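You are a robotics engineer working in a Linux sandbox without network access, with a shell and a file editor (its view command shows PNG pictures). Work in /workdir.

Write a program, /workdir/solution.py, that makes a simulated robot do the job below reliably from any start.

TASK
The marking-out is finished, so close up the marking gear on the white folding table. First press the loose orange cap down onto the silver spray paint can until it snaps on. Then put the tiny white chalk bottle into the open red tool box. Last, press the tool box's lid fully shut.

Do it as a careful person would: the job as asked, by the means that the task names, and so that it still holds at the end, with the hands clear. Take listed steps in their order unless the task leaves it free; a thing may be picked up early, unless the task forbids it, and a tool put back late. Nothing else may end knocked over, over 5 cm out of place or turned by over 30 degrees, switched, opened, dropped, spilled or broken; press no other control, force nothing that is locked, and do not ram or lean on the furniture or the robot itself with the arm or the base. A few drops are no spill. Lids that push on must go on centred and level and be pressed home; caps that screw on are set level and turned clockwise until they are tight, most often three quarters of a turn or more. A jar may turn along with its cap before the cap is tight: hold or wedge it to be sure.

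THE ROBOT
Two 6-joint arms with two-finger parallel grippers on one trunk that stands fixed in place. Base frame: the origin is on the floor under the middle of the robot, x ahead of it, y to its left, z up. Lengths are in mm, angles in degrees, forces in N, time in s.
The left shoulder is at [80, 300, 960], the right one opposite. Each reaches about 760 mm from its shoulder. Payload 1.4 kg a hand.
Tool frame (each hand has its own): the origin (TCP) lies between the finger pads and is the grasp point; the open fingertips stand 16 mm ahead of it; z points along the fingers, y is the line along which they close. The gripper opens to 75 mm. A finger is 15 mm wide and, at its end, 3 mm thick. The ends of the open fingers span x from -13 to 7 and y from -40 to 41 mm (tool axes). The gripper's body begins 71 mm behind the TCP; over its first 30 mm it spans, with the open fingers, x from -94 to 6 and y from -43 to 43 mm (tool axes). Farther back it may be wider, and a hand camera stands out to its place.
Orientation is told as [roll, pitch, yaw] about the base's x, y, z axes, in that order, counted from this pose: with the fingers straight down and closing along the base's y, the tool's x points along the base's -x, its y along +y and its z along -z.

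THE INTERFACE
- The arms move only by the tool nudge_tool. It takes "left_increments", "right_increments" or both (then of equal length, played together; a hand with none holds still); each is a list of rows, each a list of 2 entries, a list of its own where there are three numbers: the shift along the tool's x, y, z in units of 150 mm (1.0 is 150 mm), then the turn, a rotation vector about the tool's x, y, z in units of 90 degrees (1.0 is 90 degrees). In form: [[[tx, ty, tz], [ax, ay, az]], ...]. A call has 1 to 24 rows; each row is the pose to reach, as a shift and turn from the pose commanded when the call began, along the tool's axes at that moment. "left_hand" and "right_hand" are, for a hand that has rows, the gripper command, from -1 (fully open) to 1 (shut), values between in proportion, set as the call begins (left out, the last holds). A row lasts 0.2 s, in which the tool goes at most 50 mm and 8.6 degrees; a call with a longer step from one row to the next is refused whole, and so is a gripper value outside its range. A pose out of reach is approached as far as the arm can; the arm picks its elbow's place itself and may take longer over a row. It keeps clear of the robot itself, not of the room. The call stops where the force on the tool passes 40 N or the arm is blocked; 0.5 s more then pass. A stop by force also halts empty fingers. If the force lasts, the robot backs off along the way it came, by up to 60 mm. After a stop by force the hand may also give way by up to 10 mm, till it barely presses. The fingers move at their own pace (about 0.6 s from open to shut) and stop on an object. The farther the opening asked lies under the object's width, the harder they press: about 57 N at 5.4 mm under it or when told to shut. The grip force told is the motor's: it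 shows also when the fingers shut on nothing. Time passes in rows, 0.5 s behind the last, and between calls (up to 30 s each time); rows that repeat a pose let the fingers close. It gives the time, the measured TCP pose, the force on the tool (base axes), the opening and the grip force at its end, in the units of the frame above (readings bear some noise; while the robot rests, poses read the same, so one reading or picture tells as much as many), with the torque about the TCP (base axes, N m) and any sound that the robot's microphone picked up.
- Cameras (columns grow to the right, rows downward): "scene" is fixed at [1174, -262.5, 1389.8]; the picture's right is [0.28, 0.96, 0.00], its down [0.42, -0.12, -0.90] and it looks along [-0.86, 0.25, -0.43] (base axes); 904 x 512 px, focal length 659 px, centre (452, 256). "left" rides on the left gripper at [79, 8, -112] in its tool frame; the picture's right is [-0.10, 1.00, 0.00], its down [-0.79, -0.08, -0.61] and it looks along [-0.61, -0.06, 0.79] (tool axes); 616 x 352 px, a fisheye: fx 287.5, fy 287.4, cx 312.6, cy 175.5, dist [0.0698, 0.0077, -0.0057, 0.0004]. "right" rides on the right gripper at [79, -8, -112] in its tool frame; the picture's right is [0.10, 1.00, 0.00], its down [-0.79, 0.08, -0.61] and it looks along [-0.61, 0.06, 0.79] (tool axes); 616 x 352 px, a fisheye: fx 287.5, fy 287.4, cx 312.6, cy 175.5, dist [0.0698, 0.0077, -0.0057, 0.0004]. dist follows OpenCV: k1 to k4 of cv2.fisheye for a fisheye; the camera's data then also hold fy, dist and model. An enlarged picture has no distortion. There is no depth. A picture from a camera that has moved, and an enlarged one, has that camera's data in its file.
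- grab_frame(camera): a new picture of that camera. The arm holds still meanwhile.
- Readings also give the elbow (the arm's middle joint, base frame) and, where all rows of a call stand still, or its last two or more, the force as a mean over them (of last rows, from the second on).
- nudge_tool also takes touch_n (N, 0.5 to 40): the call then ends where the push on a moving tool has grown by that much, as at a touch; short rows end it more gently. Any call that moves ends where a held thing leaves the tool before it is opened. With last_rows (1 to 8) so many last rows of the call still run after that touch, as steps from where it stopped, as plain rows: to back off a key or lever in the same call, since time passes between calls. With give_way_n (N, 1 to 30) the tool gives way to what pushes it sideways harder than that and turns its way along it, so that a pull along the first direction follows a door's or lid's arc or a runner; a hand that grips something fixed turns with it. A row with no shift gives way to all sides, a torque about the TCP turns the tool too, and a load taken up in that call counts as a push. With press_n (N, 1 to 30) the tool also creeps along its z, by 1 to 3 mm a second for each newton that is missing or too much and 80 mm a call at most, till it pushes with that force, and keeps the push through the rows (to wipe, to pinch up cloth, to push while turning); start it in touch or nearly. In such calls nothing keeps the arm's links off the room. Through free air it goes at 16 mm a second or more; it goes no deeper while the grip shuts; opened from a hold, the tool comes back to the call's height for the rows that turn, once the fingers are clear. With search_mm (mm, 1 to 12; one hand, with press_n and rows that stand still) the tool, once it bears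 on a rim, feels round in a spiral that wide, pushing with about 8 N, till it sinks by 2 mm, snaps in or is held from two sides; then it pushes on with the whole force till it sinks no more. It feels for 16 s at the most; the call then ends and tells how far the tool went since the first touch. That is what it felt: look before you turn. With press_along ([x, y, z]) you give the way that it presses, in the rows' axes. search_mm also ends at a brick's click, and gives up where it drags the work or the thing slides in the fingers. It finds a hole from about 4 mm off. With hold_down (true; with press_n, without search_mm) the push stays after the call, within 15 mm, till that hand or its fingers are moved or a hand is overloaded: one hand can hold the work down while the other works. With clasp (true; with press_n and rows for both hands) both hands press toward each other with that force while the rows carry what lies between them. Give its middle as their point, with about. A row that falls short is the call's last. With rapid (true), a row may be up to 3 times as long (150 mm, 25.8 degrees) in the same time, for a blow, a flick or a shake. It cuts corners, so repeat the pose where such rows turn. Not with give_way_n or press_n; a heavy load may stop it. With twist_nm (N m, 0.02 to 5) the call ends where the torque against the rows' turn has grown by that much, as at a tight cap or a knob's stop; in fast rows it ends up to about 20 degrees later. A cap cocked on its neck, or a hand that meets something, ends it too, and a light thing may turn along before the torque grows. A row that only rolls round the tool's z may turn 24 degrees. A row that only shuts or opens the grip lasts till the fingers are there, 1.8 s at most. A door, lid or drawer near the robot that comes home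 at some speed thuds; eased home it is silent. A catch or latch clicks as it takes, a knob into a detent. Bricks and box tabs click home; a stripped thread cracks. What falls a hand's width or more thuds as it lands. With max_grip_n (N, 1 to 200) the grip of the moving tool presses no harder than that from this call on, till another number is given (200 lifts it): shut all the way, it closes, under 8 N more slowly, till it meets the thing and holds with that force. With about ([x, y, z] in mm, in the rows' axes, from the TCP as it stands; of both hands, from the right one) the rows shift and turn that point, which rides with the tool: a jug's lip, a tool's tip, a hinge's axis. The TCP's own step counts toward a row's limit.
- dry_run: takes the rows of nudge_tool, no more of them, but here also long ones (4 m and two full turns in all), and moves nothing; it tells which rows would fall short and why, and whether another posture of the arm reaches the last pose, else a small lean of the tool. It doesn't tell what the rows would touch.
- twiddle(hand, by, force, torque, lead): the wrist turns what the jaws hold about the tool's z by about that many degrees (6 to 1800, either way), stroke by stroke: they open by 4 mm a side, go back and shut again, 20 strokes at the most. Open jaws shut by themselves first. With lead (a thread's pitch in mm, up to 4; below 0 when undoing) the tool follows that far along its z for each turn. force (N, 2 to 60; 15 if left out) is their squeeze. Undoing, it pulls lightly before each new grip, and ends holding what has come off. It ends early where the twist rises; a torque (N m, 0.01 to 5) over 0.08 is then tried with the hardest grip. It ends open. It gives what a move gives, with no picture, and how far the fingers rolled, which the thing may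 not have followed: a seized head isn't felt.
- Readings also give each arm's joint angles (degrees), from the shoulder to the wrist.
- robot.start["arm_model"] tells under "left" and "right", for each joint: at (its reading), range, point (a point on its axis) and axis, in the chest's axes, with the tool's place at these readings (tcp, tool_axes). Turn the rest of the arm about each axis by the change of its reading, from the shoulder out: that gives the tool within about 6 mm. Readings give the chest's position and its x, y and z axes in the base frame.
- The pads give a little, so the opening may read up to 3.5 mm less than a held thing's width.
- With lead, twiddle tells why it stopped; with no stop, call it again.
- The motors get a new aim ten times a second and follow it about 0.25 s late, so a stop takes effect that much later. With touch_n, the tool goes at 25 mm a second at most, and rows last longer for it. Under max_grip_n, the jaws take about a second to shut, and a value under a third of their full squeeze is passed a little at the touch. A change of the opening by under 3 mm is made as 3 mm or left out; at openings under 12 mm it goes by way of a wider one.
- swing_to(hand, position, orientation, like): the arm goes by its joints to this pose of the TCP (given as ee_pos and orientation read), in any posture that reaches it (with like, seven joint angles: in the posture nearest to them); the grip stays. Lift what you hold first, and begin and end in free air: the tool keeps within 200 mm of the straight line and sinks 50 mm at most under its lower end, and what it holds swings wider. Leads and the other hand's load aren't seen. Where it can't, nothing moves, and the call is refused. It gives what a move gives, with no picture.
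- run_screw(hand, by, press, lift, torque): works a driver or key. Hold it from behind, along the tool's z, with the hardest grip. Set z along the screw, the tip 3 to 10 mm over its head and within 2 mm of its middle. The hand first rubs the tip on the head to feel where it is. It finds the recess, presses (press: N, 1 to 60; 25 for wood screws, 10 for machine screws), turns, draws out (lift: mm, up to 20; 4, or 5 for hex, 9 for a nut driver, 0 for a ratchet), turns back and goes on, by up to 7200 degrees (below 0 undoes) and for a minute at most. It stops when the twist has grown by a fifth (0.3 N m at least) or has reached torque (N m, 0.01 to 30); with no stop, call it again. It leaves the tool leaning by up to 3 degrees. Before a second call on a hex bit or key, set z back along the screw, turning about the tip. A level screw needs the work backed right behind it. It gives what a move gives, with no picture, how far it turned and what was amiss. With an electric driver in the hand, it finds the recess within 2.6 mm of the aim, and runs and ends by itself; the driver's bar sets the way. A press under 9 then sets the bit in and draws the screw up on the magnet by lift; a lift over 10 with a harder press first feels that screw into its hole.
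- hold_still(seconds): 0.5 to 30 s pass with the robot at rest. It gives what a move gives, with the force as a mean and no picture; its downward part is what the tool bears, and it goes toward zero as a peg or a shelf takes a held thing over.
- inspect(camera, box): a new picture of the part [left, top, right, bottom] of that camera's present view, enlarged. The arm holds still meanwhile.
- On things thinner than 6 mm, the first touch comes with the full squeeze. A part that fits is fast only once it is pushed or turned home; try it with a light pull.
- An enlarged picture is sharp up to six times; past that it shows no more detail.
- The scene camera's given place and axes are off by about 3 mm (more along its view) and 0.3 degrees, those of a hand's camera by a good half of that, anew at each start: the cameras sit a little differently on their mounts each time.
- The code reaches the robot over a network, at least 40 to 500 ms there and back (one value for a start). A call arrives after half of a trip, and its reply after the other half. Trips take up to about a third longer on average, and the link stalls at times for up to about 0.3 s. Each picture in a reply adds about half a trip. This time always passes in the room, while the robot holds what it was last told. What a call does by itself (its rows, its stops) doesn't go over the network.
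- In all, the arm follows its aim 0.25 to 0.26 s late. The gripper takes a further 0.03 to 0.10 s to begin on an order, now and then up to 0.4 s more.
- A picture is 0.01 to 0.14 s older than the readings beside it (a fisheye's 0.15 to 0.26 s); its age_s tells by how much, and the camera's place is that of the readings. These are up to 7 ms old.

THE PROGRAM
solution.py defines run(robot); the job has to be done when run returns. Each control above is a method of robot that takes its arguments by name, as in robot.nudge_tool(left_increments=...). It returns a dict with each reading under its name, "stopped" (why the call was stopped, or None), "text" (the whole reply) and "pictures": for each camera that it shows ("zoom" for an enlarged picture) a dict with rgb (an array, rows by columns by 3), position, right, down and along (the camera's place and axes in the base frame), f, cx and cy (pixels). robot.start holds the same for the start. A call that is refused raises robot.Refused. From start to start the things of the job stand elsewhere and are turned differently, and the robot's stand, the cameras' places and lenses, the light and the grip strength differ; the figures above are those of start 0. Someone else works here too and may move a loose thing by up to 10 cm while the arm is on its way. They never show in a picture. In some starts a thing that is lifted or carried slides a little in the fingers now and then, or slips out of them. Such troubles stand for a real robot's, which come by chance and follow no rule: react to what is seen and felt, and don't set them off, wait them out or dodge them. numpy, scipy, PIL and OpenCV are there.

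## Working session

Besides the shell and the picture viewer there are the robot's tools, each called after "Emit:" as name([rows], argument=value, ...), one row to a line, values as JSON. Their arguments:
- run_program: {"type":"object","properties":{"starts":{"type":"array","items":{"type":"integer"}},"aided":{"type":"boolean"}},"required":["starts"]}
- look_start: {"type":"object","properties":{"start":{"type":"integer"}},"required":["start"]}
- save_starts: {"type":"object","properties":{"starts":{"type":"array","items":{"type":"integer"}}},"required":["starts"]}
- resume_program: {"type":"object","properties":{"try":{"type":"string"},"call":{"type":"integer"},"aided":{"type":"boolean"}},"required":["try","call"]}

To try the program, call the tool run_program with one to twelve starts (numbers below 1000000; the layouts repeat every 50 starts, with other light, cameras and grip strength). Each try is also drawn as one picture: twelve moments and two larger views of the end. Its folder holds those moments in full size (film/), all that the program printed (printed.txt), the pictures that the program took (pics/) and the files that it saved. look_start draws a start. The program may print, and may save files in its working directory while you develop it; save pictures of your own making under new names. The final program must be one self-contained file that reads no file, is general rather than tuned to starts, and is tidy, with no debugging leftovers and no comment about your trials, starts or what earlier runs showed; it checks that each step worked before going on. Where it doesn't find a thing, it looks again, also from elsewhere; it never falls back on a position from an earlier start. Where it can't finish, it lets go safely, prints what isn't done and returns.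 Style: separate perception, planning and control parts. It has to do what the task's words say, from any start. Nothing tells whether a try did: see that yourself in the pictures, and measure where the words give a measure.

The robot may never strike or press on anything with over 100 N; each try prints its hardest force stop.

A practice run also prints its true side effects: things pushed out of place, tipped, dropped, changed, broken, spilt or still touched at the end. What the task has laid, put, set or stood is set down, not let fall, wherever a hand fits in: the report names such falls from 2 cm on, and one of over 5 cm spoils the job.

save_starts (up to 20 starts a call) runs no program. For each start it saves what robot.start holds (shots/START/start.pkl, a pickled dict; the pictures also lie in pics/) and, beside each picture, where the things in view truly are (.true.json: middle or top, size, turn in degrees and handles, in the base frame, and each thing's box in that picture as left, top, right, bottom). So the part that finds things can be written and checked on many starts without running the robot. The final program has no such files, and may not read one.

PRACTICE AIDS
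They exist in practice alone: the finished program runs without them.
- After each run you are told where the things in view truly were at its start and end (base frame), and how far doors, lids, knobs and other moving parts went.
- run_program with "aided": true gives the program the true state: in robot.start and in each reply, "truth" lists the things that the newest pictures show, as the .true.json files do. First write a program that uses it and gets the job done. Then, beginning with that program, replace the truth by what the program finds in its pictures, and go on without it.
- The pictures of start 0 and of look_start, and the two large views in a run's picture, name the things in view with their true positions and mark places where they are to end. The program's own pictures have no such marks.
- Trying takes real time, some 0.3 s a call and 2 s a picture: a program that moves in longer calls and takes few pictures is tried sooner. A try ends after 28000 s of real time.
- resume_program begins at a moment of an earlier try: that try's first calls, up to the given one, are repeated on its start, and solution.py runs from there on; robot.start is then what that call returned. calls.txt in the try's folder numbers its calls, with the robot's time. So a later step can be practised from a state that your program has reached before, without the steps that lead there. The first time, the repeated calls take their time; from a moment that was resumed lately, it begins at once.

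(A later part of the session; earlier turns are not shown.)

```bash
cd /workdir && cat src/50_control.py src/60_job.py
```

```text
# =============================================================================================
# Control
# =============================================================================================

class Trouble(Exception):
    """A step did not go as planned."""


class Link:
    """The robot, with its latest readings and all the sounds heard so far."""

    def __init__(self, robot):
        self.robot, self.readings, self.sounds = robot, robot.start, ""

    def call(self, name, **arguments):
        try:
            reply = getattr(self.robot, name)(**arguments)
        except self.robot.Refused as refusal:
            raise Trouble(f"{name} was refused: {refusal}") from None
        if "left_ee_pos" in reply:
            self.readings = reply
        self.sounds += str(reply.get("heard") or "")
        return reply


class Hand:
    """One arm. Its poses are true ones: the readings corrected by what its camera has shown of their errors."""

    STILL = [[0, 0, 0], [0, 0, 0]]
    MOST_ROWS = 24

    def __init__(self, link, side):
        start = link.robot.start
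        self.link, self.side = link, side
        self.stated_arm = Arm(start["arm_model"][side], frame(start["chest position"], np.array(start["chest axes"]).T))
        self.calibration = Calibration([1.0, 1.0, 1.0, 2.5, 2.0, 4.0, 8, 8, 8], [0.2, 0.2, 0.2, 0.5, 0.5, 0.7, 1, 1, 1])
        self.command = self.stated_pose
        self.grasp = self.grip = self.lean = None
        self.shunned = []
        self.first_pose = self.pose
        self.first_view = self.view(start["pictures"][side])

    def reading(self, name):
        return self.link.readings[f"{self.side}_{name}"]

    @property
    def arm(self):
        return self.stated_arm.calibrated(self.calibration.errors)

    def misplacements(self, postures):
        """The motions from the stated to the true tool pose at postures."""
        return self.arm.poses(postures) @ inverse(self.stated_arm.poses(postures))

    def stated(self, poses):
        """What the readings will be at true poses."""
        return inverse(self.misplacements(self.arm.solve(poses)[0])) @ poses

    @property
    def stated_pose(self):
        angles = Rotation.from_euler("xyz", self.reading("orientation"), degrees=True)
        return frame(self.reading("ee_pos"), angles.as_matrix() @ FINGERS_DOWN)

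    @property
    def pose(self):
        return self.misplacements(self.posture)[0] @ self.stated_pose

    @property
    def posture(self):
        return np.array(self.reading("joint angles"))[self.stated_arm.moving]

    @property
    def opening(self):
        return self.reading("grip_width")

    def trouble(self, what, pose=None):
        """A trouble to raise. Later plans keep away from the pose at which it came."""
        self.shunned.append(self.pose if pose is None else pose)
        return Trouble(f"the {self.side} hand {what}")

    def view(self, picture=None, balls=np.zeros((0, 4))):
        picture = picture or self.link.call("grab_frame", camera=self.side)["pictures"][self.side]
        pose, posture = self.pose, self.posture
        return View(picture, self.calibration, self.misplacements(posture)[0], pose[:3, 3], self.arm.modes(posture),
                    [(pose, solid) for solid in gripper_solids(self.opening)], balls)

    def nudge(self, rows, **options):
        return self.link.call("nudge_tool", **{f"{self.side}_increments": rows}, **options)

    def steer(self, commands, step):
        """Lead the commanded pose through poses at step mm a row. Raises Trouble if the arm stops early."""
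        way = [self.command, *commands]
        spans = np.array([apart(one, other) for one, other in zip(way, way[1:])])
        ends = np.r_[0, np.cumsum(np.maximum(spans[:, 0] / step, spans[:, 1] / min(7.0, step / 2)) + 1e-6)]
        count = int(np.ceil(ends[-1]))
        places = np.interp(np.arange(1, count + 1) * ends[-1] / count, ends, np.arange(len(way))) - 1e-9
        targets = np.array([between(way[int(p)], way[int(p) + 1], p % 1) for p in places])
        for first in range(0, count, self.MOST_ROWS):
            batch = targets[first:first + self.MOST_ROWS]
            rows = [[(s[:3, 3] / 150).tolist(), (rotation_vector(s[:3, :3]) / 90).tolist()]
                    for s in inverse(self.command) @ batch]
            reply = self.nudge(rows)
            stopped = reply["stopped"] or ("out of reach" if "out of reach" in reply["text"] else None)
            self.command = self.stated_pose if stopped else batch[-1]
            if stopped:
                raise self.trouble(f"was stopped: {stopped}")

    def follow(self, poses, step=30.0):
        self.steer(self.stated(np.asarray(poses)), step)

    def settle(self, target, within=1.0, tries=4):
        """Work off what the joints' friction leaves between the hand and its target."""
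        for _ in range(tries):
            across, upright = np.split(np.abs(target[:3, 3] - self.pose[:3, 3]), [2])
            if max(np.linalg.norm(across), upright[0] / 2, apart(self.pose, target)[1] / 1.5) < within:
                return
            if apart(self.command, self.stated_pose)[0] > 42:
                self.steer([self.stated_pose], 15.0)
                raise self.trouble("is held up by something")
            self.steer([self.command @ between(np.eye(4), inverse(self.pose) @ target, 0.8)], 15.0)

    def go(self, target, step=8.0):
        self.follow([target], step)
        self.settle(target)

    def bear(self, pose, place, force, step=12.0):
        """Command what makes the hand push with a force at a place while it stays at a pose."""
        posture = self.posture
        yielded = self.stated_arm.poses([posture, posture + self.arm.give(posture, place, force)[0]])
        self.steer(self.stated(pose) @ inverse(yielded[0]) @ yielded[1], step)

    def press(self, pose, place, sound, least, most):
        """Push straight down at a place, harder step by step, with at least the least force and until the sound.

        The push ends early if the arm stops, or sinks with nothing under it. Returns whether the sound was heard.
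        """
        aim = pose.copy()
        with contextlib.suppress(Trouble):
            for force in np.arange(2.0, most + 1, 3.0):
                self.bear(aim, place, -force * UP)
                aim[:2, 3] += 0.7 * (pose[:2, 3] - self.pose[:2, 3])
                DBG("press", force, self.pose[:3, 3] - pose[:3, 3], self.link.sounds)
                if (sound in self.link.sounds and force >= least) or self.pose[2, 3] < pose[2, 3] - 9:
                    break
        self.follow([raised(pose, self.pose[2, 3] - pose[2, 3])], 8.0)
        return sound in self.link.sounds

    def set_opening(self, opening, force=200):
        command = float(np.clip(1 - 2 * opening / FULL_OPENING, -1, 1))
        self.nudge([self.STILL], max_grip_n=force, **{f"{self.side}_hand": command})


# =============================================================================================
# The job
# =============================================================================================

class Job:
    """The three steps. Each may be begun again after a trouble, from whatever state the things are in."""

    ATTEMPTS = 6

    def __init__(self, robot):
        self.link, self.scene = Link(robot), Scene()
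        self.hands = [Hand(self.link, side) for side in ("left", "right")]
        self.planners = {hand: Planner(self.scene, hand, self.other(hand)) for hand in self.hands}
        self.fixed = Calibration([3, 3, 3, 0.3, 0.3, 0.3], [0.3, 0.3, 0.3, 0.03, 0.03, 0.03])
        self.handled = set()
        self.cap_home = None

    def other(self, hand):
        return self.hands[1 - self.hands.index(hand)]

    @property
    def carrier(self):
        return next((hand for hand in self.hands if hand.grasp is not None), None)

    # ---- Looking ----

    def hand_view(self, hand, picture=None):
        other = self.other(hand)
        return hand.view(picture, arm_balls(other, other.posture))

    def fixed_view(self, picture=None):
        """A view from the fixed camera, enlarged to the part of the table that matters."""
        balls = np.vstack([arm_balls(hand, hand.posture) for hand in self.hands])
        if picture is None:
            box = working_window(self.fixed_view(self.link.robot.start["pictures"]["scene"]), self.scene)
            picture = self.link.call("inspect", camera="scene", box=box)["pictures"]["zoom"]
        place, (shift, turn) = np.array(picture["position"]), np.split(self.fixed.errors, 2)
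        return View(picture, self.fixed, frame(shift) @ turned_about(place, turn), place + shift, np.eye(6), balls=balls)

    def all_views(self):
        hand = self.carrier
        if hand is not None:
            self.check_hold(hand)
            self.scene.held.put(hand.pose @ hand.grasp)
        return [self.fixed_view(), *(self.hand_view(hand) for hand in self.hands)]

    def learn(self, views):
        """Correct the hands' poses, and the grasp of a held thing, from views that have been aligned."""
        scene, hand = self.scene, self.carrier
        if hand is not None:
            own = views[1 + self.hands.index(hand)]
            scene.held.put(own.correction() @ hand.pose @ hand.grasp)
            if scene.measure_held(own, views):
                hand.grasp = inverse(own.correction() @ hand.pose) @ scene.held.pose
        for view in views:
            if agreement(view, scene.standing(), scene.carried()) > 0.3:
                view.calibration.learn(view)

    def observe(self, play):
        """Take views with all cameras and bring the scene up to date. Returns them, and the things that moved."""
        views = self.all_views()
        if self.scene.box in self.handled:
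            self.scene.measure_lid(views)
        return views, self.scene.update(views, play)

    def look(self):
        """Correct all that is known, and make sure that the things are where they were."""
        views, moved = self.observe(2.0)
        self.learn(views)
        if moved:
            raise Trouble(f"the {moved[0].name} is not where it was")

    def survey(self, *needed):
        """Look over the table from ever new places until the box, the can and the needed things are found."""
        scene = self.scene
        points, weights = search_points(scene)
        for _ in range(4):
            for hand in self.hands:
                self.rise(hand)
            for hand in self.hands:
                pose, sight = self.planners[hand].lookout(points, weights)
                if pose is not None:
                    self.travel(hand, pose)
                weights = weights * (1 - 0.85 * sight)
            views, _ = self.observe(6.0)
            for thing in scene.things:
                if thing in scene.lost:
                    fallen = thing.lying() if thing in self.handled and thing in (scene.cap, scene.bottle) else []
                    scene.search(thing, views, [type(thing)(0, 0), *fallen], scene.zone())
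            self.learn(views)
            missing = scene.lost.intersection([scene.box, scene.can, *needed])
            if not missing:
                return
        raise Trouble("not found: " + ", ".join(thing.name for thing in missing))

    def need(self, thing):
        if self.scene.lost.intersection([self.scene.box, self.scene.can, thing]):
            self.survey(thing)

    def find_box(self):
        """Find the box before anything moves."""
        scene, pictures = self.scene, self.link.robot.start["pictures"]
        views = [self.fixed_view(pictures["scene"]), *(self.hand_view(hand, pictures[hand.side]) for hand in self.hands)]
        for _ in range(3):
            scene.search(scene.box, views, [], BOX_ZONE)
            if scene.box not in scene.lost:
                return self.learn(views)
        raise Trouble("not found: tool box")

    # ---- Moving ----

    def travel(self, hand, goal):
        way = self.planners[hand].way(goal)
        if way is None:
            raise hand.trouble("has no free way", goal)
        hand.follow(way)
        hand.settle(goal, 2.0, 1)

    def rise(self, hand):
        pose = self.planners[hand].rise()
        if pose is not None and apart(pose, hand.pose)[0] > 10:
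            hand.follow([pose], 20.0)

    def park(self, hand):
        pose = self.planners[hand].parking()
        if apart(pose, hand.pose)[0] > 25:
            self.travel(hand, pose)

    def best_hand(self, plan):
        """The hand whose planner gives the plan of most merit, and the rest of that plan; None if neither can."""
        plans = [(plan(planner), hand) for hand, planner in self.planners.items()]
        (merit, *rest), hand = max(plans, key=lambda entry: entry[0][0])
        DBG("plan", hand.side, [round(float(p[0][0]), 1) for p in plans], rest)
        return (hand, *rest) if np.isfinite(merit) else None

    # ---- Handling ----

    def check_hold(self, hand):
        thing = self.scene.held
        if hand.opening < thing.radius:
            self.scene.held = hand.grasp = None
            self.scene.lost.add(thing)
            raise Trouble(f"the {thing.name} is not in the fingers")

    def pick_up(self, thing, goals, hover):
        """Take a thing in a way that lets it be lowered onto one of the goals. Returns whether there is one."""
        grip = grip_for(thing)
        plan = goals and self.best_hand(lambda planner: planner.transfer(thing, grip, goals, hover))
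        if not plan:
            return False
        hand, lean, pose = plan
        relative = inverse(thing.pose) @ pose
        self.park(self.other(hand))
        hand.set_opening(grip.opening)
        self.travel(hand, backed(pose, 70))
        for distance in (35, 0):
            self.look()
            hand.go(backed(thing.pose @ relative, distance))
        self.handled.add(thing)
        self.scene.held_from = thing.pose
        hand.set_opening(0, grip.force)
        self.scene.held, hand.grasp, hand.grip, hand.lean = thing, inverse(hand.pose) @ thing.pose, grip, lean
        self.check_hold(hand)
        hand.follow([raised(hand.pose, LIFT)], 8.0)
        self.look()
        return True

    def bring(self, support, goals, hover):
        """Bring the held thing to just above one of the goals, which go with the support if it is seen to be off.

        Returns the tool pose that has it on the goal, or None if the hand cannot get it there as it is held.
        """
        hand = self.carrier
        merit, pose, goal = self.planners[hand].place(self.scene.held, hand.grip, hand.lean, goals, hover, hand.grasp)
        if not np.isfinite(merit):
            return None
        relative = inverse(support.pose) @ goal
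        self.park(self.other(hand))
        self.travel(hand, raised(pose, hover))
        self.look()
        return self.lower(hand, pose, support, relative, hover)

    def lower(self, hand, pose, support, relative, hover):
        """Come down from the hover height with the held thing true over its place on the support."""
        for height in (hover / 2, 6.0):
            pose = holding(pose, hand.grasp, support.pose @ relative)
            hand.go(raised(pose, height), 6.0)
            self.look()
        return holding(pose, hand.grasp, support.pose @ relative)

    def release(self, hand):
        """Open the fingers and draw them back from a thing that rests on something."""
        self.check_hold(hand)
        self.scene.held.put(hand.pose @ hand.grasp)
        self.scene.held = hand.grasp = None
        hand.set_opening(hand.grip.opening)
        hand.follow([backed(hand.pose, 60)], 10.0)

    def set_down(self, goals):
        """Set the held thing down on one of the goals, on the table or in the box."""
        hand, thing = self.carrier, self.scene.held
        pose = self.bring(self.scene.box, goals, LIFT)
        if pose is None:
            raise Trouble(f"there is no way to set the {thing.name} down")
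        hand.follow([raised(pose, -3.0)], 3.0)
        resting = pose @ hand.grasp
        self.release(hand)
        thing.put(resting)
        self.look()

    def press_on(self, thing, points, sound, least):
        """Press with the shut fingertips on one of the points of a thing. Returns whether the sound was heard."""
        plan = self.best_hand(lambda planner: planner.press(points, [thing]))
        if plan is None:
            raise Trouble(f"there is no way to press on the {thing.name}")
        hand, pose = plan
        relative = inverse(thing.pose) @ pose
        self.park(self.other(hand))
        hand.set_opening(0, 20)
        self.travel(hand, raised(pose, 35))
        self.look()
        pose = thing.pose @ relative
        hand.go(raised(pose, 6))
        heard = hand.press(pose, carry(pose, [6, 0, 16]), sound, least, 32)
        hand.follow([raised(pose, 35)], 10.0)
        return heard

    # ---- The steps ----

    def fetch_cap(self):
        """Take the cap so that it can go on the can. If need be, first stand it up or make room round the can."""
        scene = self.scene
        if capping_room(scene, scene.can) > 8 and self.pick_up(scene.cap, [seat(scene.can)], CAP_HOVER):
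            return
        if scene.cap.axis[2] > 0.7:
            choices = [(scene.can, can_spots(scene))]
        else:
            choices = [(scene.cap, cap_spots(scene, self.cap_home, lying)) for lying in (False, True)]
        for thing, goals in choices:
            if self.pick_up(thing, goals, LIFT):
                self.set_down(goals)
                raise Trouble(f"the {thing.name} had to be set down elsewhere first")
        raise Trouble("there is no way to bring the cap onto the can")

    def seat_cap(self):
        """Centre the held cap over the can, press it down and let go of it."""
        scene, hand = self.scene, self.carrier
        pose = self.bring(scene.can, [seat(scene.can)], CAP_HOVER)
        if pose is None:
            self.set_down(cap_spots(scene, self.cap_home, False))
            raise Trouble("the cap had to be gripped anew")
        for _ in range(3):
            hand.settle(raised(pose, 5.0), 0.7, 10)
            if hand.press(pose, pose[:3, 3], "snap", 0, 26):
                break
            hand.go(raised(pose, CAP_HOVER / 2))
            self.look()
            pose = self.lower(hand, pose, scene.can, inverse(scene.can.pose) @ seat(scene.can), CAP_HOVER)
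        else:
            hand.go(pose)
        self.release(hand)

    @property
    def cap_snapped(self):
        return self.link.sounds.rfind("snap") > self.link.sounds.rfind("pop")

    def cap_can(self):
        scene = self.scene
        if not self.cap_snapped:
            self.need(scene.cap)
            if self.cap_home is None:
                self.cap_home = scene.cap.foot
            if scene.held is not scene.cap and scene.cap.foot[2] > TABLE_Z + CAN_SHOULDER / 2:
                self.press_on(scene.cap, [scene.cap.foot + CAP_HEIGHT * UP], "snap", 0)
            else:
                if scene.held is not scene.cap:
                    self.fetch_cap()
                self.seat_cap()
        if not self.cap_snapped:
            raise Trouble("the cap did not snap on")
        if scene.cap in scene.things:
            scene.join_cap_and_can()
        self.look()

    @property
    def bottle_stowed(self):
        return self.scene.held is not self.scene.bottle and self.scene.box.contains(self.scene.bottle)

    def stow_bottle(self):
        scene = self.scene
        box, bottle = scene.box, scene.bottle
        if not self.bottle_stowed:
            self.need(bottle)
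        if not self.bottle_stowed:
            if scene.held is not bottle and not self.pick_up(bottle, box_spots(box, bottle), LIFT):
                raise Trouble("there is no way to bring the bottle into the box")
            self.set_down(box_spots(box, bottle))
        if not self.bottle_stowed:
            raise Trouble("the bottle is not in the box")
        scene.forget_bottle()

    def lower_lid(self):
        box = self.scene.box
        plan = self.best_hand(Planner.pinch_lid) or self.best_hand(Planner.take_handle)
        if plan is None:
            raise Trouble("there is no way to take hold of the lid")
        hand, plan = plan
        gripped, loose = inverse(box.pose) @ plan.gripped, inverse(box.pose) @ plan.loose
        self.park(self.other(hand))
        hand.set_opening(plan.opening)
        self.travel(hand, backed(plan.gripped[0], 50))
        self.look()
        self.handled.add(box)
        try:
            hand.go(box.pose @ gripped[0])
            hand.set_opening(0, plan.force)
            if hand.opening < 2:
                raise hand.trouble("missed the lid")
            hand.follow(box.pose @ gripped[1:3], 5.0)
            self.observe(2.0)
            hand.follow(box.pose @ gripped[3:], 6.0)
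            hand.set_opening(plan.release)
            hand.follow(box.pose @ loose, 6.0)
        except Trouble:
            hand.set_opening(plan.opening)
            hand.follow([backed(hand.pose, 50)], 6.0)
            raise
        box.angle = 0.0
        self.rise(hand)

    def shut_lid(self):
        scene = self.scene
        if scene.box.angle > 20:
            self.lower_lid()
            self.look()
            if scene.box.angle > 20:
                raise Trouble("the lid is still open")
        caught = self.press_on(scene.box, lid_spots(scene.box), "click", 14)
        self.look()
        if scene.box.angle > (4 if caught else 1.5):
            raise Trouble("the lid is not fully shut")

    def persist(self, step):
        """Do a step; after a trouble look at everything again and go on from there."""
        for attempt in range(self.ATTEMPTS):
            try:
                if attempt:
                    self.survey()
                return step()
            except Trouble as trouble:
                print(f"{step.__name__}: {trouble}")
                self.take_stock()
        raise Trouble("it went wrong too often")

    def take_stock(self):
        """After a trouble: note a thing that has left the fingers, let go of a cap that is fast on the can, and look."""
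        with contextlib.suppress(Trouble):
            if self.carrier is not None:
                self.check_hold(self.carrier)
            if self.scene.held is self.scene.cap and self.cap_snapped:
                self.release(self.carrier)
        with contextlib.suppress(Trouble):
            self.look()

    def clear_away(self):
        """Set down what is still held, and take both hands away from the things."""
        with contextlib.suppress(Trouble):
            if self.scene.held is not None:
                self.set_down([self.scene.held_from])
        for hand in self.hands:
            with contextlib.suppress(Trouble):
                self.rise(hand)
                self.park(hand)


def run(robot):
    job = Job(robot)
    steps = [("press the cap onto the can", job.cap_can),
             ("put the chalk bottle into the tool box", job.stow_bottle),
             ("press the lid shut", job.shut_lid)]
    try:
        job.find_box()
        while steps:
            job.persist(steps[0][1])
            steps.pop(0)
    except Trouble as trouble:
        print(f"Stopped: {trouble}. Not done: {'; '.join(step[0] for step in steps)}.")
    job.clear_away()
```

```bash
cd /workdir && cat src/30_perception.py
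```

```text
# =============================================================================================
# Perception
# =============================================================================================

COLOUR_WEIGHT = 0.25
LEAST_CLEARNESS = 0.28  # evidence for a thing, per share of it in sight
BOX_ZONE = np.array([380.0, -300]), np.array([800.0, 260])
HELD_DOUBT = np.eye(5) * 5.0 ** 2
WIDE = (25, 20, 15, 11, 8, 6, 4, 3, 2, 1.5)
NARROW = (8, 6, 4, 3, 2, 2, 1.5, 1.5)


class Calibration:
    """A running estimate of the errors that put a camera elsewhere than stated; they drift between views."""

    def __init__(self, doubts, drifts):
        self.errors = np.zeros(len(doubts))
        self.doubt = self.first_doubt = variances(doubts)
        self.drift = variances(drifts)

    def learn(self, view):
        self.errors, self.doubt = view.state.copy(), view.doubt_left + self.drift


def variances(deviations):
    return np.diag(np.square(deviations, dtype=float))


class View:
    """A picture with its camera. Its state is the errors of its calibration, as far as this picture shows them.

    motion is what the known errors do to the camera's stated pose; modes tell how a change in each error
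    shifts it further, and turns it about the pivot. Screens are the solids of the hand that carries the
    camera, and balls stand for the arms.
    """

    def __init__(self, picture, calibration, motion, pivot, modes, screens=(), balls=np.zeros((0, 4))):
        self.image = cv2.GaussianBlur(picture["rgb"].astype(np.float32), (0, 0), 0.7)
        self.size = np.array(self.image.shape[1::-1])
        self.focal = np.array([picture["f"], picture.get("fy", picture["f"])])
        self.centre = np.array([picture["cx"], picture["cy"]]) - 0.5
        self.fisheye = picture["dist"] if picture.get("model") == "fisheye" else None
        axes = Rotation.from_matrix(np.array([picture[k] for k in ("right", "down", "along")]).T).as_matrix()
        self.assumed = motion @ frame(picture["position"], axes)
        self.calibration, self.pivot, self.modes = calibration, pivot, modes
        self.own_screens, self.balls = screens, balls
        self.expected, self.state = calibration.errors, calibration.errors.copy()
        self.doubt = self.doubt_left = calibration.doubt
        self.fields = {}

    def correction(self, state=None):
        twist = self.modes @ ((self.state if state is None else state) - self.expected)
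        return frame(twist[:3]) @ turned_about(self.pivot, twist[3:])

    @property
    def surprise(self):
        """The squared number of standard deviations by which the state is off what was expected."""
        return (self.state - self.expected) @ np.linalg.solve(self.doubt, self.state - self.expected)

    @property
    def pose(self):
        return self.correction() @ self.assumed

    @property
    def eye(self):
        return self.pose[:3, 3]

    def pixels(self, points):
        local = carry(inverse(self.pose), points)
        if self.fisheye is None:
            return local[..., :2] / np.maximum(local[..., 2:], 1e-3) * self.focal + self.centre
        angle = np.minimum(np.arctan2(np.linalg.norm(local[..., :2], axis=-1), local[..., 2]), 1.5)
        bent = angle * np.polyval([*self.fisheye[::-1], 1], angle ** 2)
        return unit(local[..., :2]) * bent[..., None] * self.focal + self.centre

    def rays(self, pixels):
        flat = (np.asarray(pixels, float) - self.centre) / self.focal
        if self.fisheye is None:
            return unit(np.c_[flat, np.ones(len(flat))]) @ self.pose[:3, :3].T
        angle = bent = np.linalg.norm(flat, axis=1)
        for _ in range(8):
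            angle = bent / np.polyval([*self.fisheye[::-1], 1], angle ** 2)
        return np.c_[unit(flat) * np.sin(angle)[:, None], np.cos(angle)] @ self.pose[:3, :3].T

    def holds(self, pixels, border=3):
        inside = ((pixels >= border) & (pixels < self.size - 1 - border)).all(axis=-1)
        if self.fisheye is not None:
            inside &= np.linalg.norm((pixels - self.centre) / self.focal, axis=-1) < 1.1
        return inside

    def hidden(self, points, screens=(), slack=3.0):
        """Which points are behind the robot's own parts or behind the given placed solids."""
        eye = self.eye
        sight, centres = points - eye, self.balls[:, :3] - eye
        along = np.clip(unit(sight) @ centres.T, 0, None)
        covered = ((centres ** 2).sum(axis=1) - along ** 2 < (self.balls[:, 3] + slack) ** 2) & (
            along < np.linalg.norm(sight, axis=1, keepdims=True))
        return covered.any(axis=1) | behind(eye, points, self.hand_screens() + list(screens), slack)

    def hand_screens(self):
        return [(self.correction() @ pose, solid) for pose, solid in self.own_screens]

    def clear(self):
        """The mask of pixels that show the room and not the robot's own hand."""
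        coarse = np.stack(np.meshgrid(*(np.arange(1.5, side, 4) for side in self.size)), axis=-1)
        pixels = coarse.reshape(-1, 2)
        clear = self.holds(pixels) & ~behind(self.eye, self.eye + 500 * self.rays(pixels), self.hand_screens(), 3)
        return cv2.resize(clear.reshape(coarse.shape[:2]).astype(np.float32), tuple(self.size.tolist()))

    def field(self, tint, blur):
        """Where a tint falls off, as vectors; for ANY, how edges run, as vectors of twice their angle."""
        key = (*tint, blur)
        if key not in self.fields:
            right, down = (cv2.Sobel(self.image, cv2.CV_32F, *order) / 4 for order in ((1, 0), (0, 1)))
            if np.any(tint):
                field = -np.dstack([right @ tint, down @ tint])
                field /= np.linalg.norm(field, axis=2, keepdims=True) + 10
            else:
                field = np.dstack([(right ** 2 - down ** 2).mean(axis=2), 2 * (right * down).mean(axis=2)])
                field /= (right ** 2 + down ** 2).mean(axis=2, keepdims=True) + 25
            self.fields[key] = cv2.GaussianBlur((field * self.clear[..., None]).astype(np.float32), (0, 0), blur)
        return self.fields[key]

    def shade(self, test):
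        """The mask of pixels that pass a colour test."""
        if test not in self.fields:
            self.fields[test] = test(*self.image.transpose(2, 0, 1)) * self.clear
        return self.fields[test]


def behind(eye, points, screens, slack):
    hidden = np.zeros(len(points), bool)
    for pose, solid in screens:
        back = inverse(pose)
        hidden |= solid.hides(carry(back, eye), carry(back, points), slack)
    return hidden


def sample(image, pixels, border=cv2.BORDER_REPLICATE):
    return cv2.remap(image, np.ascontiguousarray(pixels, np.float32), None, cv2.INTER_LINEAR, borderMode=border)


class Contour:
    """The edges of a thing that a view should show: points, outward normals and tints."""

    def __init__(self, view, thing, others=(), spacing=3.0, clip=True):
        links, eye = thing.links(), view.eye
        step = max(spacing * np.linalg.norm(thing.foot + 60 * UP - eye) / view.focal[0], 0.8)
        pieces = []
        for link, shape, tint in thing.marks:
            points, normals = shape.outline(carry(inverse(links[link]), eye), step)
            pieces.append(np.c_[carry(links[link], points), normals @ links[link][:3, :3].T,
                                np.tile(np.r_[tint, link], (len(points), 1))])
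        rows = np.vstack(pieces)
        rows = rows[~behind(eye, rows[:, :3], thing.screens(), -0.4)]
        self.whole = len(rows)
        if clip:
            rows = rows[view.holds(view.pixels(rows[:, :3]))]
            screens = [screen for other in others if other is not thing for screen in other.obstacles()]
            rows = rows[~view.hidden(rows[:, :3], screens)]
        self.points, self.normals, self.tints, self.link = rows[:, :3], rows[:, 3:6], rows[:, 6:9], rows[:, 9]
        self.pixels = view.pixels(self.points)
        sight = unit(self.points - eye)
        along = unit(view.pixels(self.points + 0.1 * np.cross(self.normals, sight)) - self.pixels)
        outward = view.pixels(self.points + 0.1 * self.normals) - self.pixels
        across = along[:, ::-1] * [1, -1]
        gain = (across * outward).sum(axis=1) / 0.1
        self.across, self.gain = across * np.sign(gain)[:, None], np.abs(gain)

    def __len__(self):
        return len(self.points)

    def match(self, view, reach):
        """For each point the offset in pixels to the likeliest edge within reach, and that edge's strength."""
        steps = np.arange(-np.ceil(reach) - 2, np.ceil(reach) + 2.1, 0.5)
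        line = self.pixels[:, None] + steps[:, None] * self.across[:, None]
        side = (self.across[:, ::-1] * [1.2, -1.2])[:, None]
        colours = sum(sample(view.image, line + k * side) for k in (-1, 0, 1)) / 3
        fall = colours[:, :-2] - colours[:, 2:]
        tinted = self.tints.any(axis=1)[:, None]
        strength = np.where(tinted, np.einsum("nsc,nc->ns", fall, self.tints), np.sqrt((fall ** 2).mean(axis=2)))
        before, here, after = strength[:, :-2], strength[:, 1:-1], strength[:, 2:]
        peak = (here >= before) & (here > after) & (here > 1.5)
        offsets = steps[2:-2] + 0.25 * (after - before) / np.maximum(2 * here - before - after, 1e-6) * peak
        merit = peak * here / (np.abs(here) + 12) * np.exp(-0.5 * (offsets / (0.7 * reach)) ** 2)
        best = np.arange(len(self)), merit.argmax(axis=1)
        return offsets[best], np.where(peak[best], here[best], 0.0)

    def likeness(self, view, pixels, blur):
        """How well the picture's edges agree with this contour at each of many sets of pixels."""
        total = np.zeros(len(pixels))
        for tint in np.unique(self.tints, axis=0):
            mine = (self.tints == tint).all(axis=1)
            right, down = self.across[mine].T
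            wanted = np.c_[right, down] if tint.any() else np.c_[right ** 2 - down ** 2, 2 * right * down]
            seen = sample(view.field(tint, blur), pixels[:, mine], cv2.BORDER_CONSTANT)
            total += seen.reshape(len(pixels), -1) @ wanted.ravel()
        return total / max(len(self), 1)


def point_rates(body, links_of, contour, free):
    """How fast each contour point moves across its edge, in pixels per unit of each free part of the state."""
    rates = np.zeros((len(contour), len(free)))
    backs = [inverse(link) for link in links_of(body.state)]
    for column, index in enumerate(free):
        for number, link in enumerate(links_of(body.state + 0.01 * (np.arange(len(body.state)) == index))):
            mine = (contour.link == number) | (len(backs) == 1)
            moved = carry(link @ backs[number], contour.points[mine]) - contour.points[mine]
            rates[mine, column] = (moved * contour.normals[mine]).sum(axis=1) * contour.gain[mine] / 0.01
    return rates


def adjust(views, things, doubts, others=(), reaches=NARROW):
    """Move views and things until the things' contours lie on the pictures' edges.

    doubts maps each view or thing that may move to the covariance of its expected state.
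    """
    free = {body: np.flatnonzero(np.diag(doubt)) for body, doubt in doubts.items()}
    ends = np.cumsum([len(indices) for indices in free.values()])
    columns = {body: slice(end - len(free[body]), end) for body, end in zip(free, ends)}
    normal = prior = np.linalg.inv(linalg.block_diag(*(doubts[body][np.ix_(free[body], free[body])] for body in free)))
    first = np.concatenate([body.expected[free[body]] for body in free])
    for reach in reaches:
        rates, offsets, trust = [], [], []
        for view, thing in itertools.product(views, things):
            contour = Contour(view, thing, [*things, *others])
            if len(contour) < 6:
                continue
            offset, strength = contour.match(view, reach)
            rate = np.zeros((len(contour), ends[-1]))
            if thing in free:
                rate[:, columns[thing]] = point_rates(thing, thing.links, contour, free[thing])
            if view in free:
                rate[:, columns[view]] = -point_rates(view, lambda s: [view.correction(s)], contour, free[view])
            rates.append(rate)
            offsets.append(offset)
            trust.append(strength / (strength + 6) / max(1.0, len(contour) / 150))
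        if not rates:
            break
        rates, offsets, trust = np.vstack(rates), np.concatenate(offsets), np.concatenate(trust)
        drift = np.concatenate([body.state[free[body]] for body in free]) - first
        step, scale = np.zeros(ends[-1]), reach
        for _ in range(4):
            weight = trust / (1 + ((offsets - rates @ step) / scale) ** 2) ** 2 / (0.7 + 0.3 * reach) ** 2
            normal = rates.T @ (weight[:, None] * rates) + prior
            step = np.linalg.solve(normal, rates.T @ (weight * offsets) - prior @ drift)
            scale = max(0.7 * scale, 0.8)
        for body in free:
            body.state[free[body]] += step[columns[body]]
    for view in free.keys() & views:
        view.doubt_left = np.linalg.inv(normal)[columns[view], columns[view]]


def colouring(view, thing, shifts=np.zeros((1, 3))):
    """The share of a thing's patches that have their colour, for each shift of the thing."""
    links = thing.links()
    seen = [sample(view.shade(test), view.pixels(carry(links[link], points) + shifts[:, None]), cv2.BORDER_CONSTANT)
            for link, points, test in thing.patches]
    return np.hstack(seen).mean(axis=1) if seen else np.zeros(len(shifts))


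def evidence(view, thing, others=()):
    """How strongly a view shows the thing where it is thought to be, and how much of it should be in sight.

    The first is about 0 where nothing like the thing is, and grows in proportion to the second.
    """
    contour = Contour(view, thing, others)
    if len(contour) < 6:
        return 0.0, 0.0
    in_sight = len(contour) / contour.whole
    edges = contour.likeness(view, contour.pixels[None], 0.8)[0] * in_sight
    return float(edges + COLOUR_WEIGHT * min(colouring(view, thing)[0], in_sight)), in_sight


def agreement(view, things, others=()):
    """The evidence for all the things per share of them in sight; 0 where next to nothing of them is."""
    found, in_sight = np.sum([evidence(view, thing, [*things, *others]) for thing in things], axis=0)
    return found / max(in_sight, 0.3)


def support(views, things, others=()):
    """How well views bear out the things, less what they had to be bent for it."""
    return sum(sum(evidence(view, thing, [*things, *others])[0] for thing in things) - 0.004 * view.surprise
               for view in views)


def register(view, things, others=(), tries=4):
    """Align a view with things in known places. If they fit badly, try all errors that the wrist may have."""
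    def refined(state, doubt, reaches):
        view.state, view.doubt = state, doubt
        adjust([view], things, {view: doubt}, others, reaches)
        return support([view], things, others), view.state, doubt

    fits = [refined(view.state.copy(), view.doubt, WIDE)]
    if view.own_screens and agreement(view, things, others) < 0.45:
        view.state = view.expected
        changes = lattice(*[(-9, 9, 15)] * 3) @ np.eye(len(view.state))[3:6]
        shifts, turns = np.split(changes @ view.modes.T, 2, axis=1)
        merits = np.zeros(len(changes))
        for thing in things:
            contour = Contour(view, thing, [*things, *others], spacing=8.0)
            if len(contour) >= 6:
                points = (contour.points - view.pivot - shifts[:, None]) @ rotation(turns) + view.pivot
                merits += contour.likeness(view, view.pixels(points), 3.0) * len(contour) / contour.whole
        peaks = np.flatnonzero(merits == ndimage.maximum_filter(merits.reshape(15, 15, 15), 3).ravel())
        for peak in peaks[np.argsort(-merits[peaks])][:tries]:
            merit, *fit = refined(view.expected + changes[peak], view.calibration.first_doubt, WIDE[3:])
            fits.append((merit - 0.15, *fit))
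    _, view.state, view.doubt = max(fits, key=lambda fit: fit[0])


def square_grid(low, high, step):
    counts = np.ceil((np.asarray(high) - low) / step).astype(int)
    spans = [a + (np.arange(n) + 0.5) * (b - a) / n for a, b, n in zip(low, high, counts)]
    return np.array(list(itertools.product(*spans))), (np.asarray(high) - low) / counts


def sweep(view, thing, low, high, blur):
    """Slide a thing over a part of the table. Returns rows of (merit, state), the best of each cell."""
    thing, rows = copy.deepcopy(thing), []
    distance = max(view.eye[2] - TABLE_Z, np.linalg.norm(np.clip(view.eye[:2], low, high) - view.eye[:2]))
    centres, cell = square_grid(low, high, 0.22 * distance)
    for thing.state[:2] in centres:
        pixel = np.linalg.norm(thing.foot - view.eye) / view.focal[0]
        contour = Contour(view, thing, spacing=max(3.0, thing.height / pixel / 25), clip=False)
        if len(contour) < 6 or not view.holds(contour.pixels).any():
            continue
        shifts = np.pad(square_grid(-cell / 2, cell / 2, 1.5 * blur * pixel)[0], ((0, 0), (0, 1)))
        merit = contour.likeness(view, view.pixels(contour.points + shifts[:, None]), blur)
        merit += COLOUR_WEIGHT * colouring(view, thing, shifts)
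        rows.append(np.r_[merit.max(), thing.state[:2] + shifts[merit.argmax(), :2], thing.state[2:]])
    return rows


def find(guesses, sources, views, zone, known, blur=1.5, tries=5, reaches=NARROW):
    """Search a zone of the table in the source views for a thing in any of the guessed attitudes.

    Returns the candidate that all views bear out best, and leaves them aligned with it and the known things.
    """
    candidates = []
    for view in sources:
        rows = [row for guess in guesses for row in sweep(view, guess, *zone, blur)]
        candidates += [row[1:] for row in sorted(rows, key=lambda row: -row[0])[:tries]]
    before = [view.state for view in views]
    most, best, after = -np.inf, None, before
    for candidate in candidates:
        thing = copy.copy(guesses[0])
        thing.state = candidate
        for view, state in zip(views, before):
            view.state = state.copy()
        doubts = {thing: variances(thing.freedom), **{view: view.doubt for view in views}}
        adjust(views, [thing, *known], doubts, reaches=reaches)
        merit = support(views, [thing, *known])
        if merit > most and (isinstance(thing, ToolBox) or thing.room(thing.pose, known) > -6):
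            most, best, after = merit, thing, [view.state for view in views]
    for view, state in zip(views, after):
        view.state = state
    return best


class Scene:
    """What is known of the things, kept up to date from views. Lost ones are not where they were last seen."""

    def __init__(self):
        self.box, self.cap, self.can, self.bottle = self.things = ToolBox(0, 0, 0), Cap(0, 0), Can(0, 0), Bottle(0, 0)
        self.lost = set(self.things)
        self.held = self.held_from = None

    def join_cap_and_can(self):
        self.can = CappedCan(*self.can.foot[:2])
        self.things = self.box, self.can, self.bottle

    def forget_bottle(self):
        self.things = self.box, self.can

    def standing(self):
        return [thing for thing in self.things if thing not in self.lost and thing is not self.held]

    def carried(self):
        return [] if self.held is None else [self.held]

    def zone(self):
        """The part of the table where the small things may be."""
        x, y = self.box.state[:2]
        return np.array([165.0, y - BOX_HALF_WIDTH - 60]), np.array([x + BOX_HALF_DEPTH, y + BOX_HALF_WIDTH + 220])

    def sightings(self, thing, views):
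        """For each view the evidence for a thing, and the share of it that should be in sight."""
        return np.array([evidence(view, thing, self.standing() + self.carried()) for view in views])

    def accept(self, thing, found, views):
        """Take over what a search has found, if the views together bear it out."""
        DBG("found", thing, found, views, self)
        shown, in_sight = self.sightings(found, views).sum(axis=0) if found else (0, 0)
        if shown > LEAST_CLEARNESS * max(in_sight, 1.2):
            thing.state = found.state
            self.lost.discard(thing)

    def search(self, thing, views, guesses, zone):
        """Search a zone for a lost thing in any of the guessed attitudes. The first view is the fixed camera's."""
        if thing is self.box:
            guesses = [ToolBox(0, 0, heading, thing.angle) for heading in range(0, 360, 12)]
            self.accept(thing, find(guesses, views[:1], views, BOX_ZONE, self.standing(), 3.0, 14, WIDE), views)
        else:
            self.accept(thing, find(guesses, views, views, zone, self.standing()), views)
        if thing not in self.lost:
            self.align(views, 5.0)

    def doubts(self, views, play):
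        """Freedom for the views, and of about play mm for the standing things."""
        return {**{thing: variances(thing.freedom * play / 15) for thing in self.standing()},
                **{view: view.doubt for view in views}}

    def align(self, views, play):
        """Fit the views to the standing things, and then both together."""
        for view in views if self.standing() else ():
            register(view, self.standing(), self.carried())
        if self.standing():
            adjust(views, self.standing(), self.doubts(views, play), self.carried())

    def update(self, views, play):
        """Align new views, and check that they show each thing in its place. Returns those that are not there."""
        places = {thing: thing.foot for thing in self.standing()}
        self.align(views, play)
        for thing in places:
            DBG("check", thing, thing, views, self)
            shown, in_sight = self.sightings(thing, views).T
            if np.any((in_sight > 0.5) & (shown < 0.5 * LEAST_CLEARNESS * in_sight)):
                self.seek_nearby(thing, views, np.any(shown > LEAST_CLEARNESS * np.maximum(in_sight, 0.4)))
        return [thing for thing, place in places.items() if thing in self.lost or np.linalg.norm(thing.foot - place) > 12]

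    def seek_nearby(self, thing, views, seen):
        """Seek a thing anew round its place. If a view has seen it there, another place must be clearly better."""
        merit, place = support(views, self.standing(), self.carried()), thing.foot[:2]
        states = {body: body.state.copy() for body in [*views, *self.standing()]}
        self.lost.add(thing)
        for view in views:
            view.state = view.expected.copy()
        self.align(views, 0.0)
        self.search(thing, views, [thing], (place - 120, place + 120))
        if seen and (thing in self.lost or support(views, self.standing(), self.carried()) < merit + 0.15):
            self.lost.discard(thing)
            for body, state in states.items():
                body.state = state

    def measure_lid(self, views):
        """Find the lid's angle anew."""
        def shown(angle):
            self.box.angle = angle
            return sum(evidence(view, self.box)[0] for view in views)

        self.box.angle = max(np.linspace(0, LID_OPEN, 36), key=shown)
        adjust(views, self.standing(), {**self.doubts(views, 0), self.box: variances([6, 6, 2, 6])}, reaches=WIDE[2:])
        DBG("lid", self.box.state)

    def measure_held(self, own, views):
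        """Fit the held thing, which may have slid in the fingers, in its hand's view, and then in all views.

        Returns whether its hand's view shows it clearly.
        """
        fits = [copy.deepcopy(self.held) for _ in range(3)]
        for thing, reaches in zip(fits, (NARROW, WIDE[2:], (36, 28) + WIDE)):
            adjust([own], [thing], {thing: HELD_DOUBT}, reaches=reaches)
        best = max(fits, key=lambda thing: evidence(own, thing)[0])
        DBG("held", self.held, best, [own], self)
        found, in_sight = evidence(own, best)
        if found < LEAST_CLEARNESS * max(in_sight, 0.3):
            return False
        self.held.state = best.state
        adjust(views, [*self.standing(), self.held], {self.held: HELD_DOUBT, **self.doubts(views, 3.0)}, reaches=WIDE[2:])
        DBG("joint", self.held, self.held, views, self)
        return True


def working_window(view, scene):
    """The part of a picture, as left, top, right and bottom, that shows the box and the table before it."""
    low, high = scene.zone()
    corners = lattice((low[0], high[0], 2), (low[1], high[1] - 100, 2), (TABLE_Z, TABLE_Z + CAN_HEIGHT, 2))
    links = scene.box.links()
    corners = np.vstack([corners, *(carry(links[link], solid.corners) for link, solid in scene.box.hulls)])
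    pixels = view.pixels(corners)
    return np.clip([pixels.min(axis=0) - 12, pixels.max(axis=0) + 12], 0, view.size).astype(int).ravel().tolist()
```

```bash
cd /workdir && cat dev/kin.py dev/dbg.py dev/ed.py mk.sh dev/mkres.sh dev/s.sh; cat devlib.py
```

```text
"""Kinematic dry run of the whole job with true things (no pictures)."""
import sys; sys.path.insert(0,'/workdir')
import devlib
from devlib import *
class Fake:
    class Refused(Exception): pass
    def __init__(s,st):
        s.start=st; s.r={k:v for k,v in st.items() if k!='pictures'}; s.A=arms(st); s.job=None; s.rows=0
        for h in s.A:
            q=np.array(st[h+'_joint angles'])[s.A[h].moving]; s.set(h,q)
        s.start=dict(st,**s.r)
    def set(s,h,q):
        P=s.A[h].poses(q)[0]; j=np.zeros(7); j[s.A[h].moving]=q
        s.r.update({h+'_joint angles':j,h+'_ee_pos':P[:3,3],h+'_orientation':Rotation.from_matrix(P[:3,:3]@FINGERS_DOWN).as_euler('xyz',degrees=True)})
    def nudge_tool(s,**a):
        h='left' if 'left_increments' in a else 'right'; hand=s.job.hands[h=='right']; text=''
        A=copy.copy(s.A[h]); A.limits=A.limits+[-6.5,6.5]
        q=np.array(s.r[h+'_joint angles'])[A.moving]
        for t,r in a[h+'_increments']:
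            q,ok=A.solve(hand.command@frame(np.array(t)*150,rotation(np.array(r)*90)),q); q=q[0]; s.rows+=1
            if not ok[0]: text='out of reach'; break
        s.set(h,q)
        if h+'_hand' in a:
            w=(1-a[h+'_hand'])*37.5
            if w==0: w={40:66,15:33,2.5:5,8.0:17}.get(a['max_grip_n'],0)
            s.r[h+'_grip_width']=w
        return dict(s.r,stopped=None,text=text)
class KJob(Job):
    def look(s,*a): 
        if s.carrier: s.scene.held.put(s.carrier.pose@s.carrier.grasp)
        if s.carrier and s.jitter and s.scene.held not in s.jit:
            s.jit.add(s.scene.held); s.carrier.grasp=s.carrier.grasp@frame(s.rng.normal(0,1.5,3),rotation(s.rng.normal(0,2,3)))
    def observe(s,play):
        for t in s.scene.things:
            if t in s.scene.lost: t.state=s.T[t.name].state.copy()
        s.scene.lost=set(); return [],[]
    def learn(s,v): pass
    def find_box(s): s.scene.box.state=s.T['tool box'].state.copy(); s.scene.lost.discard(s.scene.box)
    def travel(s,hand,goal):
        t=time.process_time(); r=s.link.robot.rows
        try: Job.travel(s,hand,goal)
        finally: s.times.append((round(time.process_time()-t,1),s.link.robot.rows-r,hand.side[0],goal[:3,3].round().astype(int).tolist()))
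def press(self,pose,place,sound,least,most):
    self.follow([pose]); self.link.sounds+=sound; return True
Hand.press=press
def one(n,jitter=True,change=None,verbose=False):
    st,T=load_start(n%50); rb=Fake(st); job=KJob(rb); rb.job=job; job.T=T; job.times=[]; job.jitter=jitter; job.jit=set(); job.rng=np.random.default_rng(n)
    if change: change(T,job.rng)
    plans=[]
    devlib.DBG=lambda tag,*a: plans.append(f"{a[0][0]}{max(a[1]):.0f}"+(f"/{a[2][0]}" if isinstance(a[2][0],int) else '')) if tag=='plan' else None
    t=time.process_time(); out=[]
    devlib.print=lambda *a: out.append(' '.join(a))
    devlib.Job=lambda r: job
    try: devlib.run(rb)
    finally: devlib.Job=Job
    print(n,f"{time.process_time()-t:.0f}s rows {rb.rows}",' '.join(plans),[x for x in job.times if x[0]>3 or verbose],*out,flush=True)
    return job
if __name__=='__main__':
    for n in map(int,sys.argv[1:]): one(n)

import pickle as _pickle, time as _time
np.set_printoptions(precision=1,suppress=True,linewidth=200)
LOG=[];TRUTH={};_F=open('debug.txt','w');_T0=_time.time();SNAPS=[];CAL={}
NAMES={'cap':'marking paint cap','can':'marking paint can','bottle':'chalk bottle','tool box':'tool box'}
def _w(*a): print(f"[{len(LOG)} {_time.process_time():.0f}s]",*a,file=_F,flush=True)
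_call=Link.call
def _logged(self,name,**a):
    r=_call(self,name,**a)
    for t in r.get('truth',[]) or []: TRUTH[t['name']]=t
    LOG.append((name,{k:(v if 'increments' not in k else [len(v),v[-1]]) for k,v in a.items()},dict(r)))
    if r.get('heard') or r.get('stopped'): _w('EVENT',r.get('heard'),r.get('stopped'))
    for k in('left_hand','right_hand'):
        if k in a: _w('grip',k,round(a[k],2),r[k[:-4]+'grip_width'],r[k[:-4]+'finger_force'],r[k[:-4]+'ee_pos'])
    return r
Link.call=_logged
def DBG(tag,*a):
    if tag in('box','found','check','held','joint'):
        thing,found,views,scene=a
        if found is None: return _w(tag,thing.name,None)
        t=TRUTH.get(NAMES[thing.name]);mid=found.middle if thing.name!='tool box' else found.foot+[0,0,61]
        if isinstance(thing,CappedCan): mid=found.foot+[0,0,102.5]
        ev=[evidence(v,found,scene.standing()+scene.carried() if tag!='held' else ()) for v in views]
        _w(tag,thing.name,found.state,'err',mid-t['centre'] if t else '',' '.join(f"{e/max(s,.01):.2f}({s:.1f})" for e,s in ev),*([f'{apart(v.correction()@frame(v.pivot),frame(v.pivot))[0]:.0f}/{apart(v.correction(),np.eye(4))[1]:.1f}'+('!' if v.doubt is v.calibration.first_doubt else '') for v in views] if thing.name=='tool box' else []))
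        if tag=='joint' and thing.name=='cap' and t and 'marking paint can' in TRUTH: _w('   relative err',(mid-t['centre'])-(scene.can.middle-TRUTH['marking paint can']['centre']),'true off',np.array(t['centre'])-TRUTH['marking paint can']['centre'])
        SNAPS.append((len(LOG),tag,thing.name,found.state.copy(),[(v.assumed,v.correction()) for v in views])); CAL[len(LOG)]=([v.state.copy() for v in views],[type(t).__name__ for t in scene.things])
    elif tag=='plan':
        def f(x):
            if isinstance(x,np.ndarray): return f"{x[:3,3]} z{x[:3,2].round(2).tolist()}"
            if isinstance(x,LidPlan): return f(x.gripped[0])+f(x.gripped[-1])+f(x.loose[-1])
            return x
        _w(tag,a[0],a[1],*map(f,a[2]))
    else: _w(tag,*a)
_print=print
_run=run
def run(robot):
    for t in robot.start.get('truth',[]): TRUTH[t['name']]=t
    try: _run(robot)
    finally: _pickle.dump((dict(robot.start),LOG),open('log.pkl','wb'));_pickle.dump(SNAPS,open('snaps.pkl','wb'));_pickle.dump(CAL,open('cal.pkl','wb'));_w('end')
def sub(f,a,b,n=1):
    s=open(f).read(); assert s.count(a)>=1,(f,a); open(f,'w').write(s.replace(a,b) if n==0 else s.replace(a,b,n))
G='/workdir/src/10_geometry.py';S='/workdir/src/20_shapes.py';P='/workdir/src/30_perception.py';J='/workdir/src/60_job.py';C='/workdir/src/50_control.py';L='/workdir/src/40_planning.py'
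#!/bin/sh
cd /workdir && cat src/[1-6]*.py dev/dbg.py > solution.py && python -m pyflakes solution.py 2>/dev/null; python -m py_compile solution.py
#!/bin/sh
cd /workdir && (cat src/[1-6]*.py dev/dbg.py dev/res.py; echo "RESUME=('$1',$2)"; cat $3) > solution.py && python -m py_compile solution.py
#!/bin/sh
# s.sh RUN a b regex
awk -v a=$2 -v b=$3 '{n=substr($1,2)+0; if(n>=a&&n<=b) print}' /workdir/runs/$1/debug.txt | grep -E "${4:-.}" | sed 's/  */ /g; s/\[ /[/g' | cut -c1-${5:-190}
import glob,pickle,json,os,sys
_src=''.join(open(f).read() for f in sorted(glob.glob('/workdir/src/[1-6]*.py')))
exec(compile(_src,'src','exec'),globals())
np.set_printoptions(precision=1,suppress=True,linewidth=170)
def tool_of(o,h): return frame(o[h+'_ee_pos'],Rotation.from_euler('xyz',o[h+'_orientation'],degrees=True).as_matrix()@FINGERS_DOWN)
def true_things(T):
    out={}
    for n,C in (('marking paint cap',Cap),('marking paint can',Can),('chalk bottle',Bottle)):
        if n in T: out[C.name]=C(*T[n]['centre'][:2])
    if 'tool box' in T:
        t=T['tool box'];out['tool box']=ToolBox(*t['centre'][:2],t['yaw']+90)
    return out
def load_start(s):
    d=pickle.load(open(f'/workdir/shots/{s}/start.pkl','rb'));T={}
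    for c in ('scene','left','right'):
        for t in json.load(open(f'/workdir/shots/{s}/pics/000_{c}.true.json'))['things']: T.setdefault(t['name'],t)
    return d,true_things(T)
def draw(view,things,k=1.5,others=(),gamma=.8,text=''):
    im=cv2.resize(np.clip(255*(view.image/255)**gamma,0,255).astype(np.uint8),None,fx=k,fy=k,interpolation=cv2.INTER_CUBIC)
    for t in things:
        c=Contour(view,t,[*things,*others])
        if len(c)<1: continue
        o,s=c.match(view,2)
        for u,oo,ss in zip(c.pixels,o,s):
            cv2.circle(im,tuple(np.round(((u+.5)*k-.5)*8).astype(int).tolist()),7,(0,255,0) if ss>3 and abs(oo)<1.2 else (255,0,255),-1,cv2.LINE_AA,3)
    cv2.putText(im,text,(4,16),0,.5,(255,255,0),1)
    return im
def sheet(ims,cols,path='/workdir/view/a.png'):
    h=max(i.shape[0] for i in ims);w=max(i.shape[1] for i in ims)
    ims=[np.pad(i,((0,h-i.shape[0]),(0,w-i.shape[1]),(0,0))) for i in ims];ims+=[ims[0]*0]*(-len(ims)%cols)
    cv2.imwrite(path,np.vstack([np.hstack(ims[i:i+cols]) for i in range(0,len(ims),cols)])[...,::-1])
def load_log(run):
    return pickle.load(open(f'/workdir/runs/{run}/log.pkl','rb'))
def hand_views(run,side):
    st,L=load_log(run);rd=st;out=[];TR={}
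    for i,(n,a,r) in enumerate(L):
        if 'left_ee_pos' in r: rd=r
        for t in r.get('truth',[]) or []: TR[t['name']]=t
        if n=='grab_frame' and a['camera']==side:
            tool=tool_of(rd,side);out.append((i,View(r['pictures'][side],[(tool,x) for x in gripper_solids(rd[side+'_grip_width'])],tool[:3,3]),dict(TR),rd))
    return out

def DBG(*a): pass
def bare(p): return View(p,Calibration([1]*6,[1]*6),np.eye(4),np.array(p['position']),np.eye(6))
def arms(d):
    ch=frame(d['chest position'],np.array(d['chest axes']).T)
    return {s:Arm(d['arm_model'][s],ch) for s in('left','right')}
def arm_balls_d(d,A,side):
    sp=Space(A[side],np.eye(4),hand_balls(d[side+'_grip_width']),[]);b=np.c_[sp.centres(np.array(d[side+'_joint angles'])[A[side].moving])[0],sp.radii];return b[b[:,3]>=9]
def views_of(d,pics,A):
    B={s:arm_balls_d(d,A,s) for s in A};out=[]
    for c,p in pics.items():
        if c in A:
            tool=tool_of(d,c);out.append(View(p,(5,3),pivot=tool[:3,3],screens=[(tool,x) for x in gripper_solids(d[c+'_grip_width'])],balls=B['left' if c=='right' else 'right']))
        else: out.append(View(p,(3,.3),balls=np.vstack(list(B.values()))))
    return out
import time
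def load_run(run):
    d=sorted(glob.glob(f'/workdir/runs/{run}*'))[0]
    st,log=pickle.load(open(d+'/log.pkl','rb')); return st,log,pickle.load(open(d+'/snaps.pkl','rb'))
def fake_job(st):
    class R:
        start=st
        class Refused(Exception): pass
    return Job(R())
def job_at(run,n):
    st,log,SN=load_run(run); job=fake_job(st); sc=job.scene
    rd=lambda k:([st]+[r for _,_,r in log[:k] if 'left_ee_pos' in r])[-1]
    job.link.readings=rd(n); last=None
    for i,tag,name,state,views in SN:
        if i<=n and tag!='held':
            t=[t for t in sc.things if t.name==name][0]; t.state=state.copy(); sc.lost.discard(t); last=(i,views)
    CAL=pickle.load(open(sorted(glob.glob(f'/workdir/runs/{run}*'))[0]+'/cal.pkl','rb')); k=max(i for i in CAL if i<=n and len(CAL[i][0])==3)
    for c,e in zip([job.fixed]+[h.calibration for h in job.hands],CAL[k][0]): c.errors=e
    if 'CappedCan' in CAL[k][1]: sc.join_cap_and_can()
    for h in job.hands: h.command=h.stated_pose
    return job
```

```bash
cd /workdir && ./mk.sh && ls runs | tail -5
```

```text
022_start12
022_start22
022_start25
022_start7
023_start1
```

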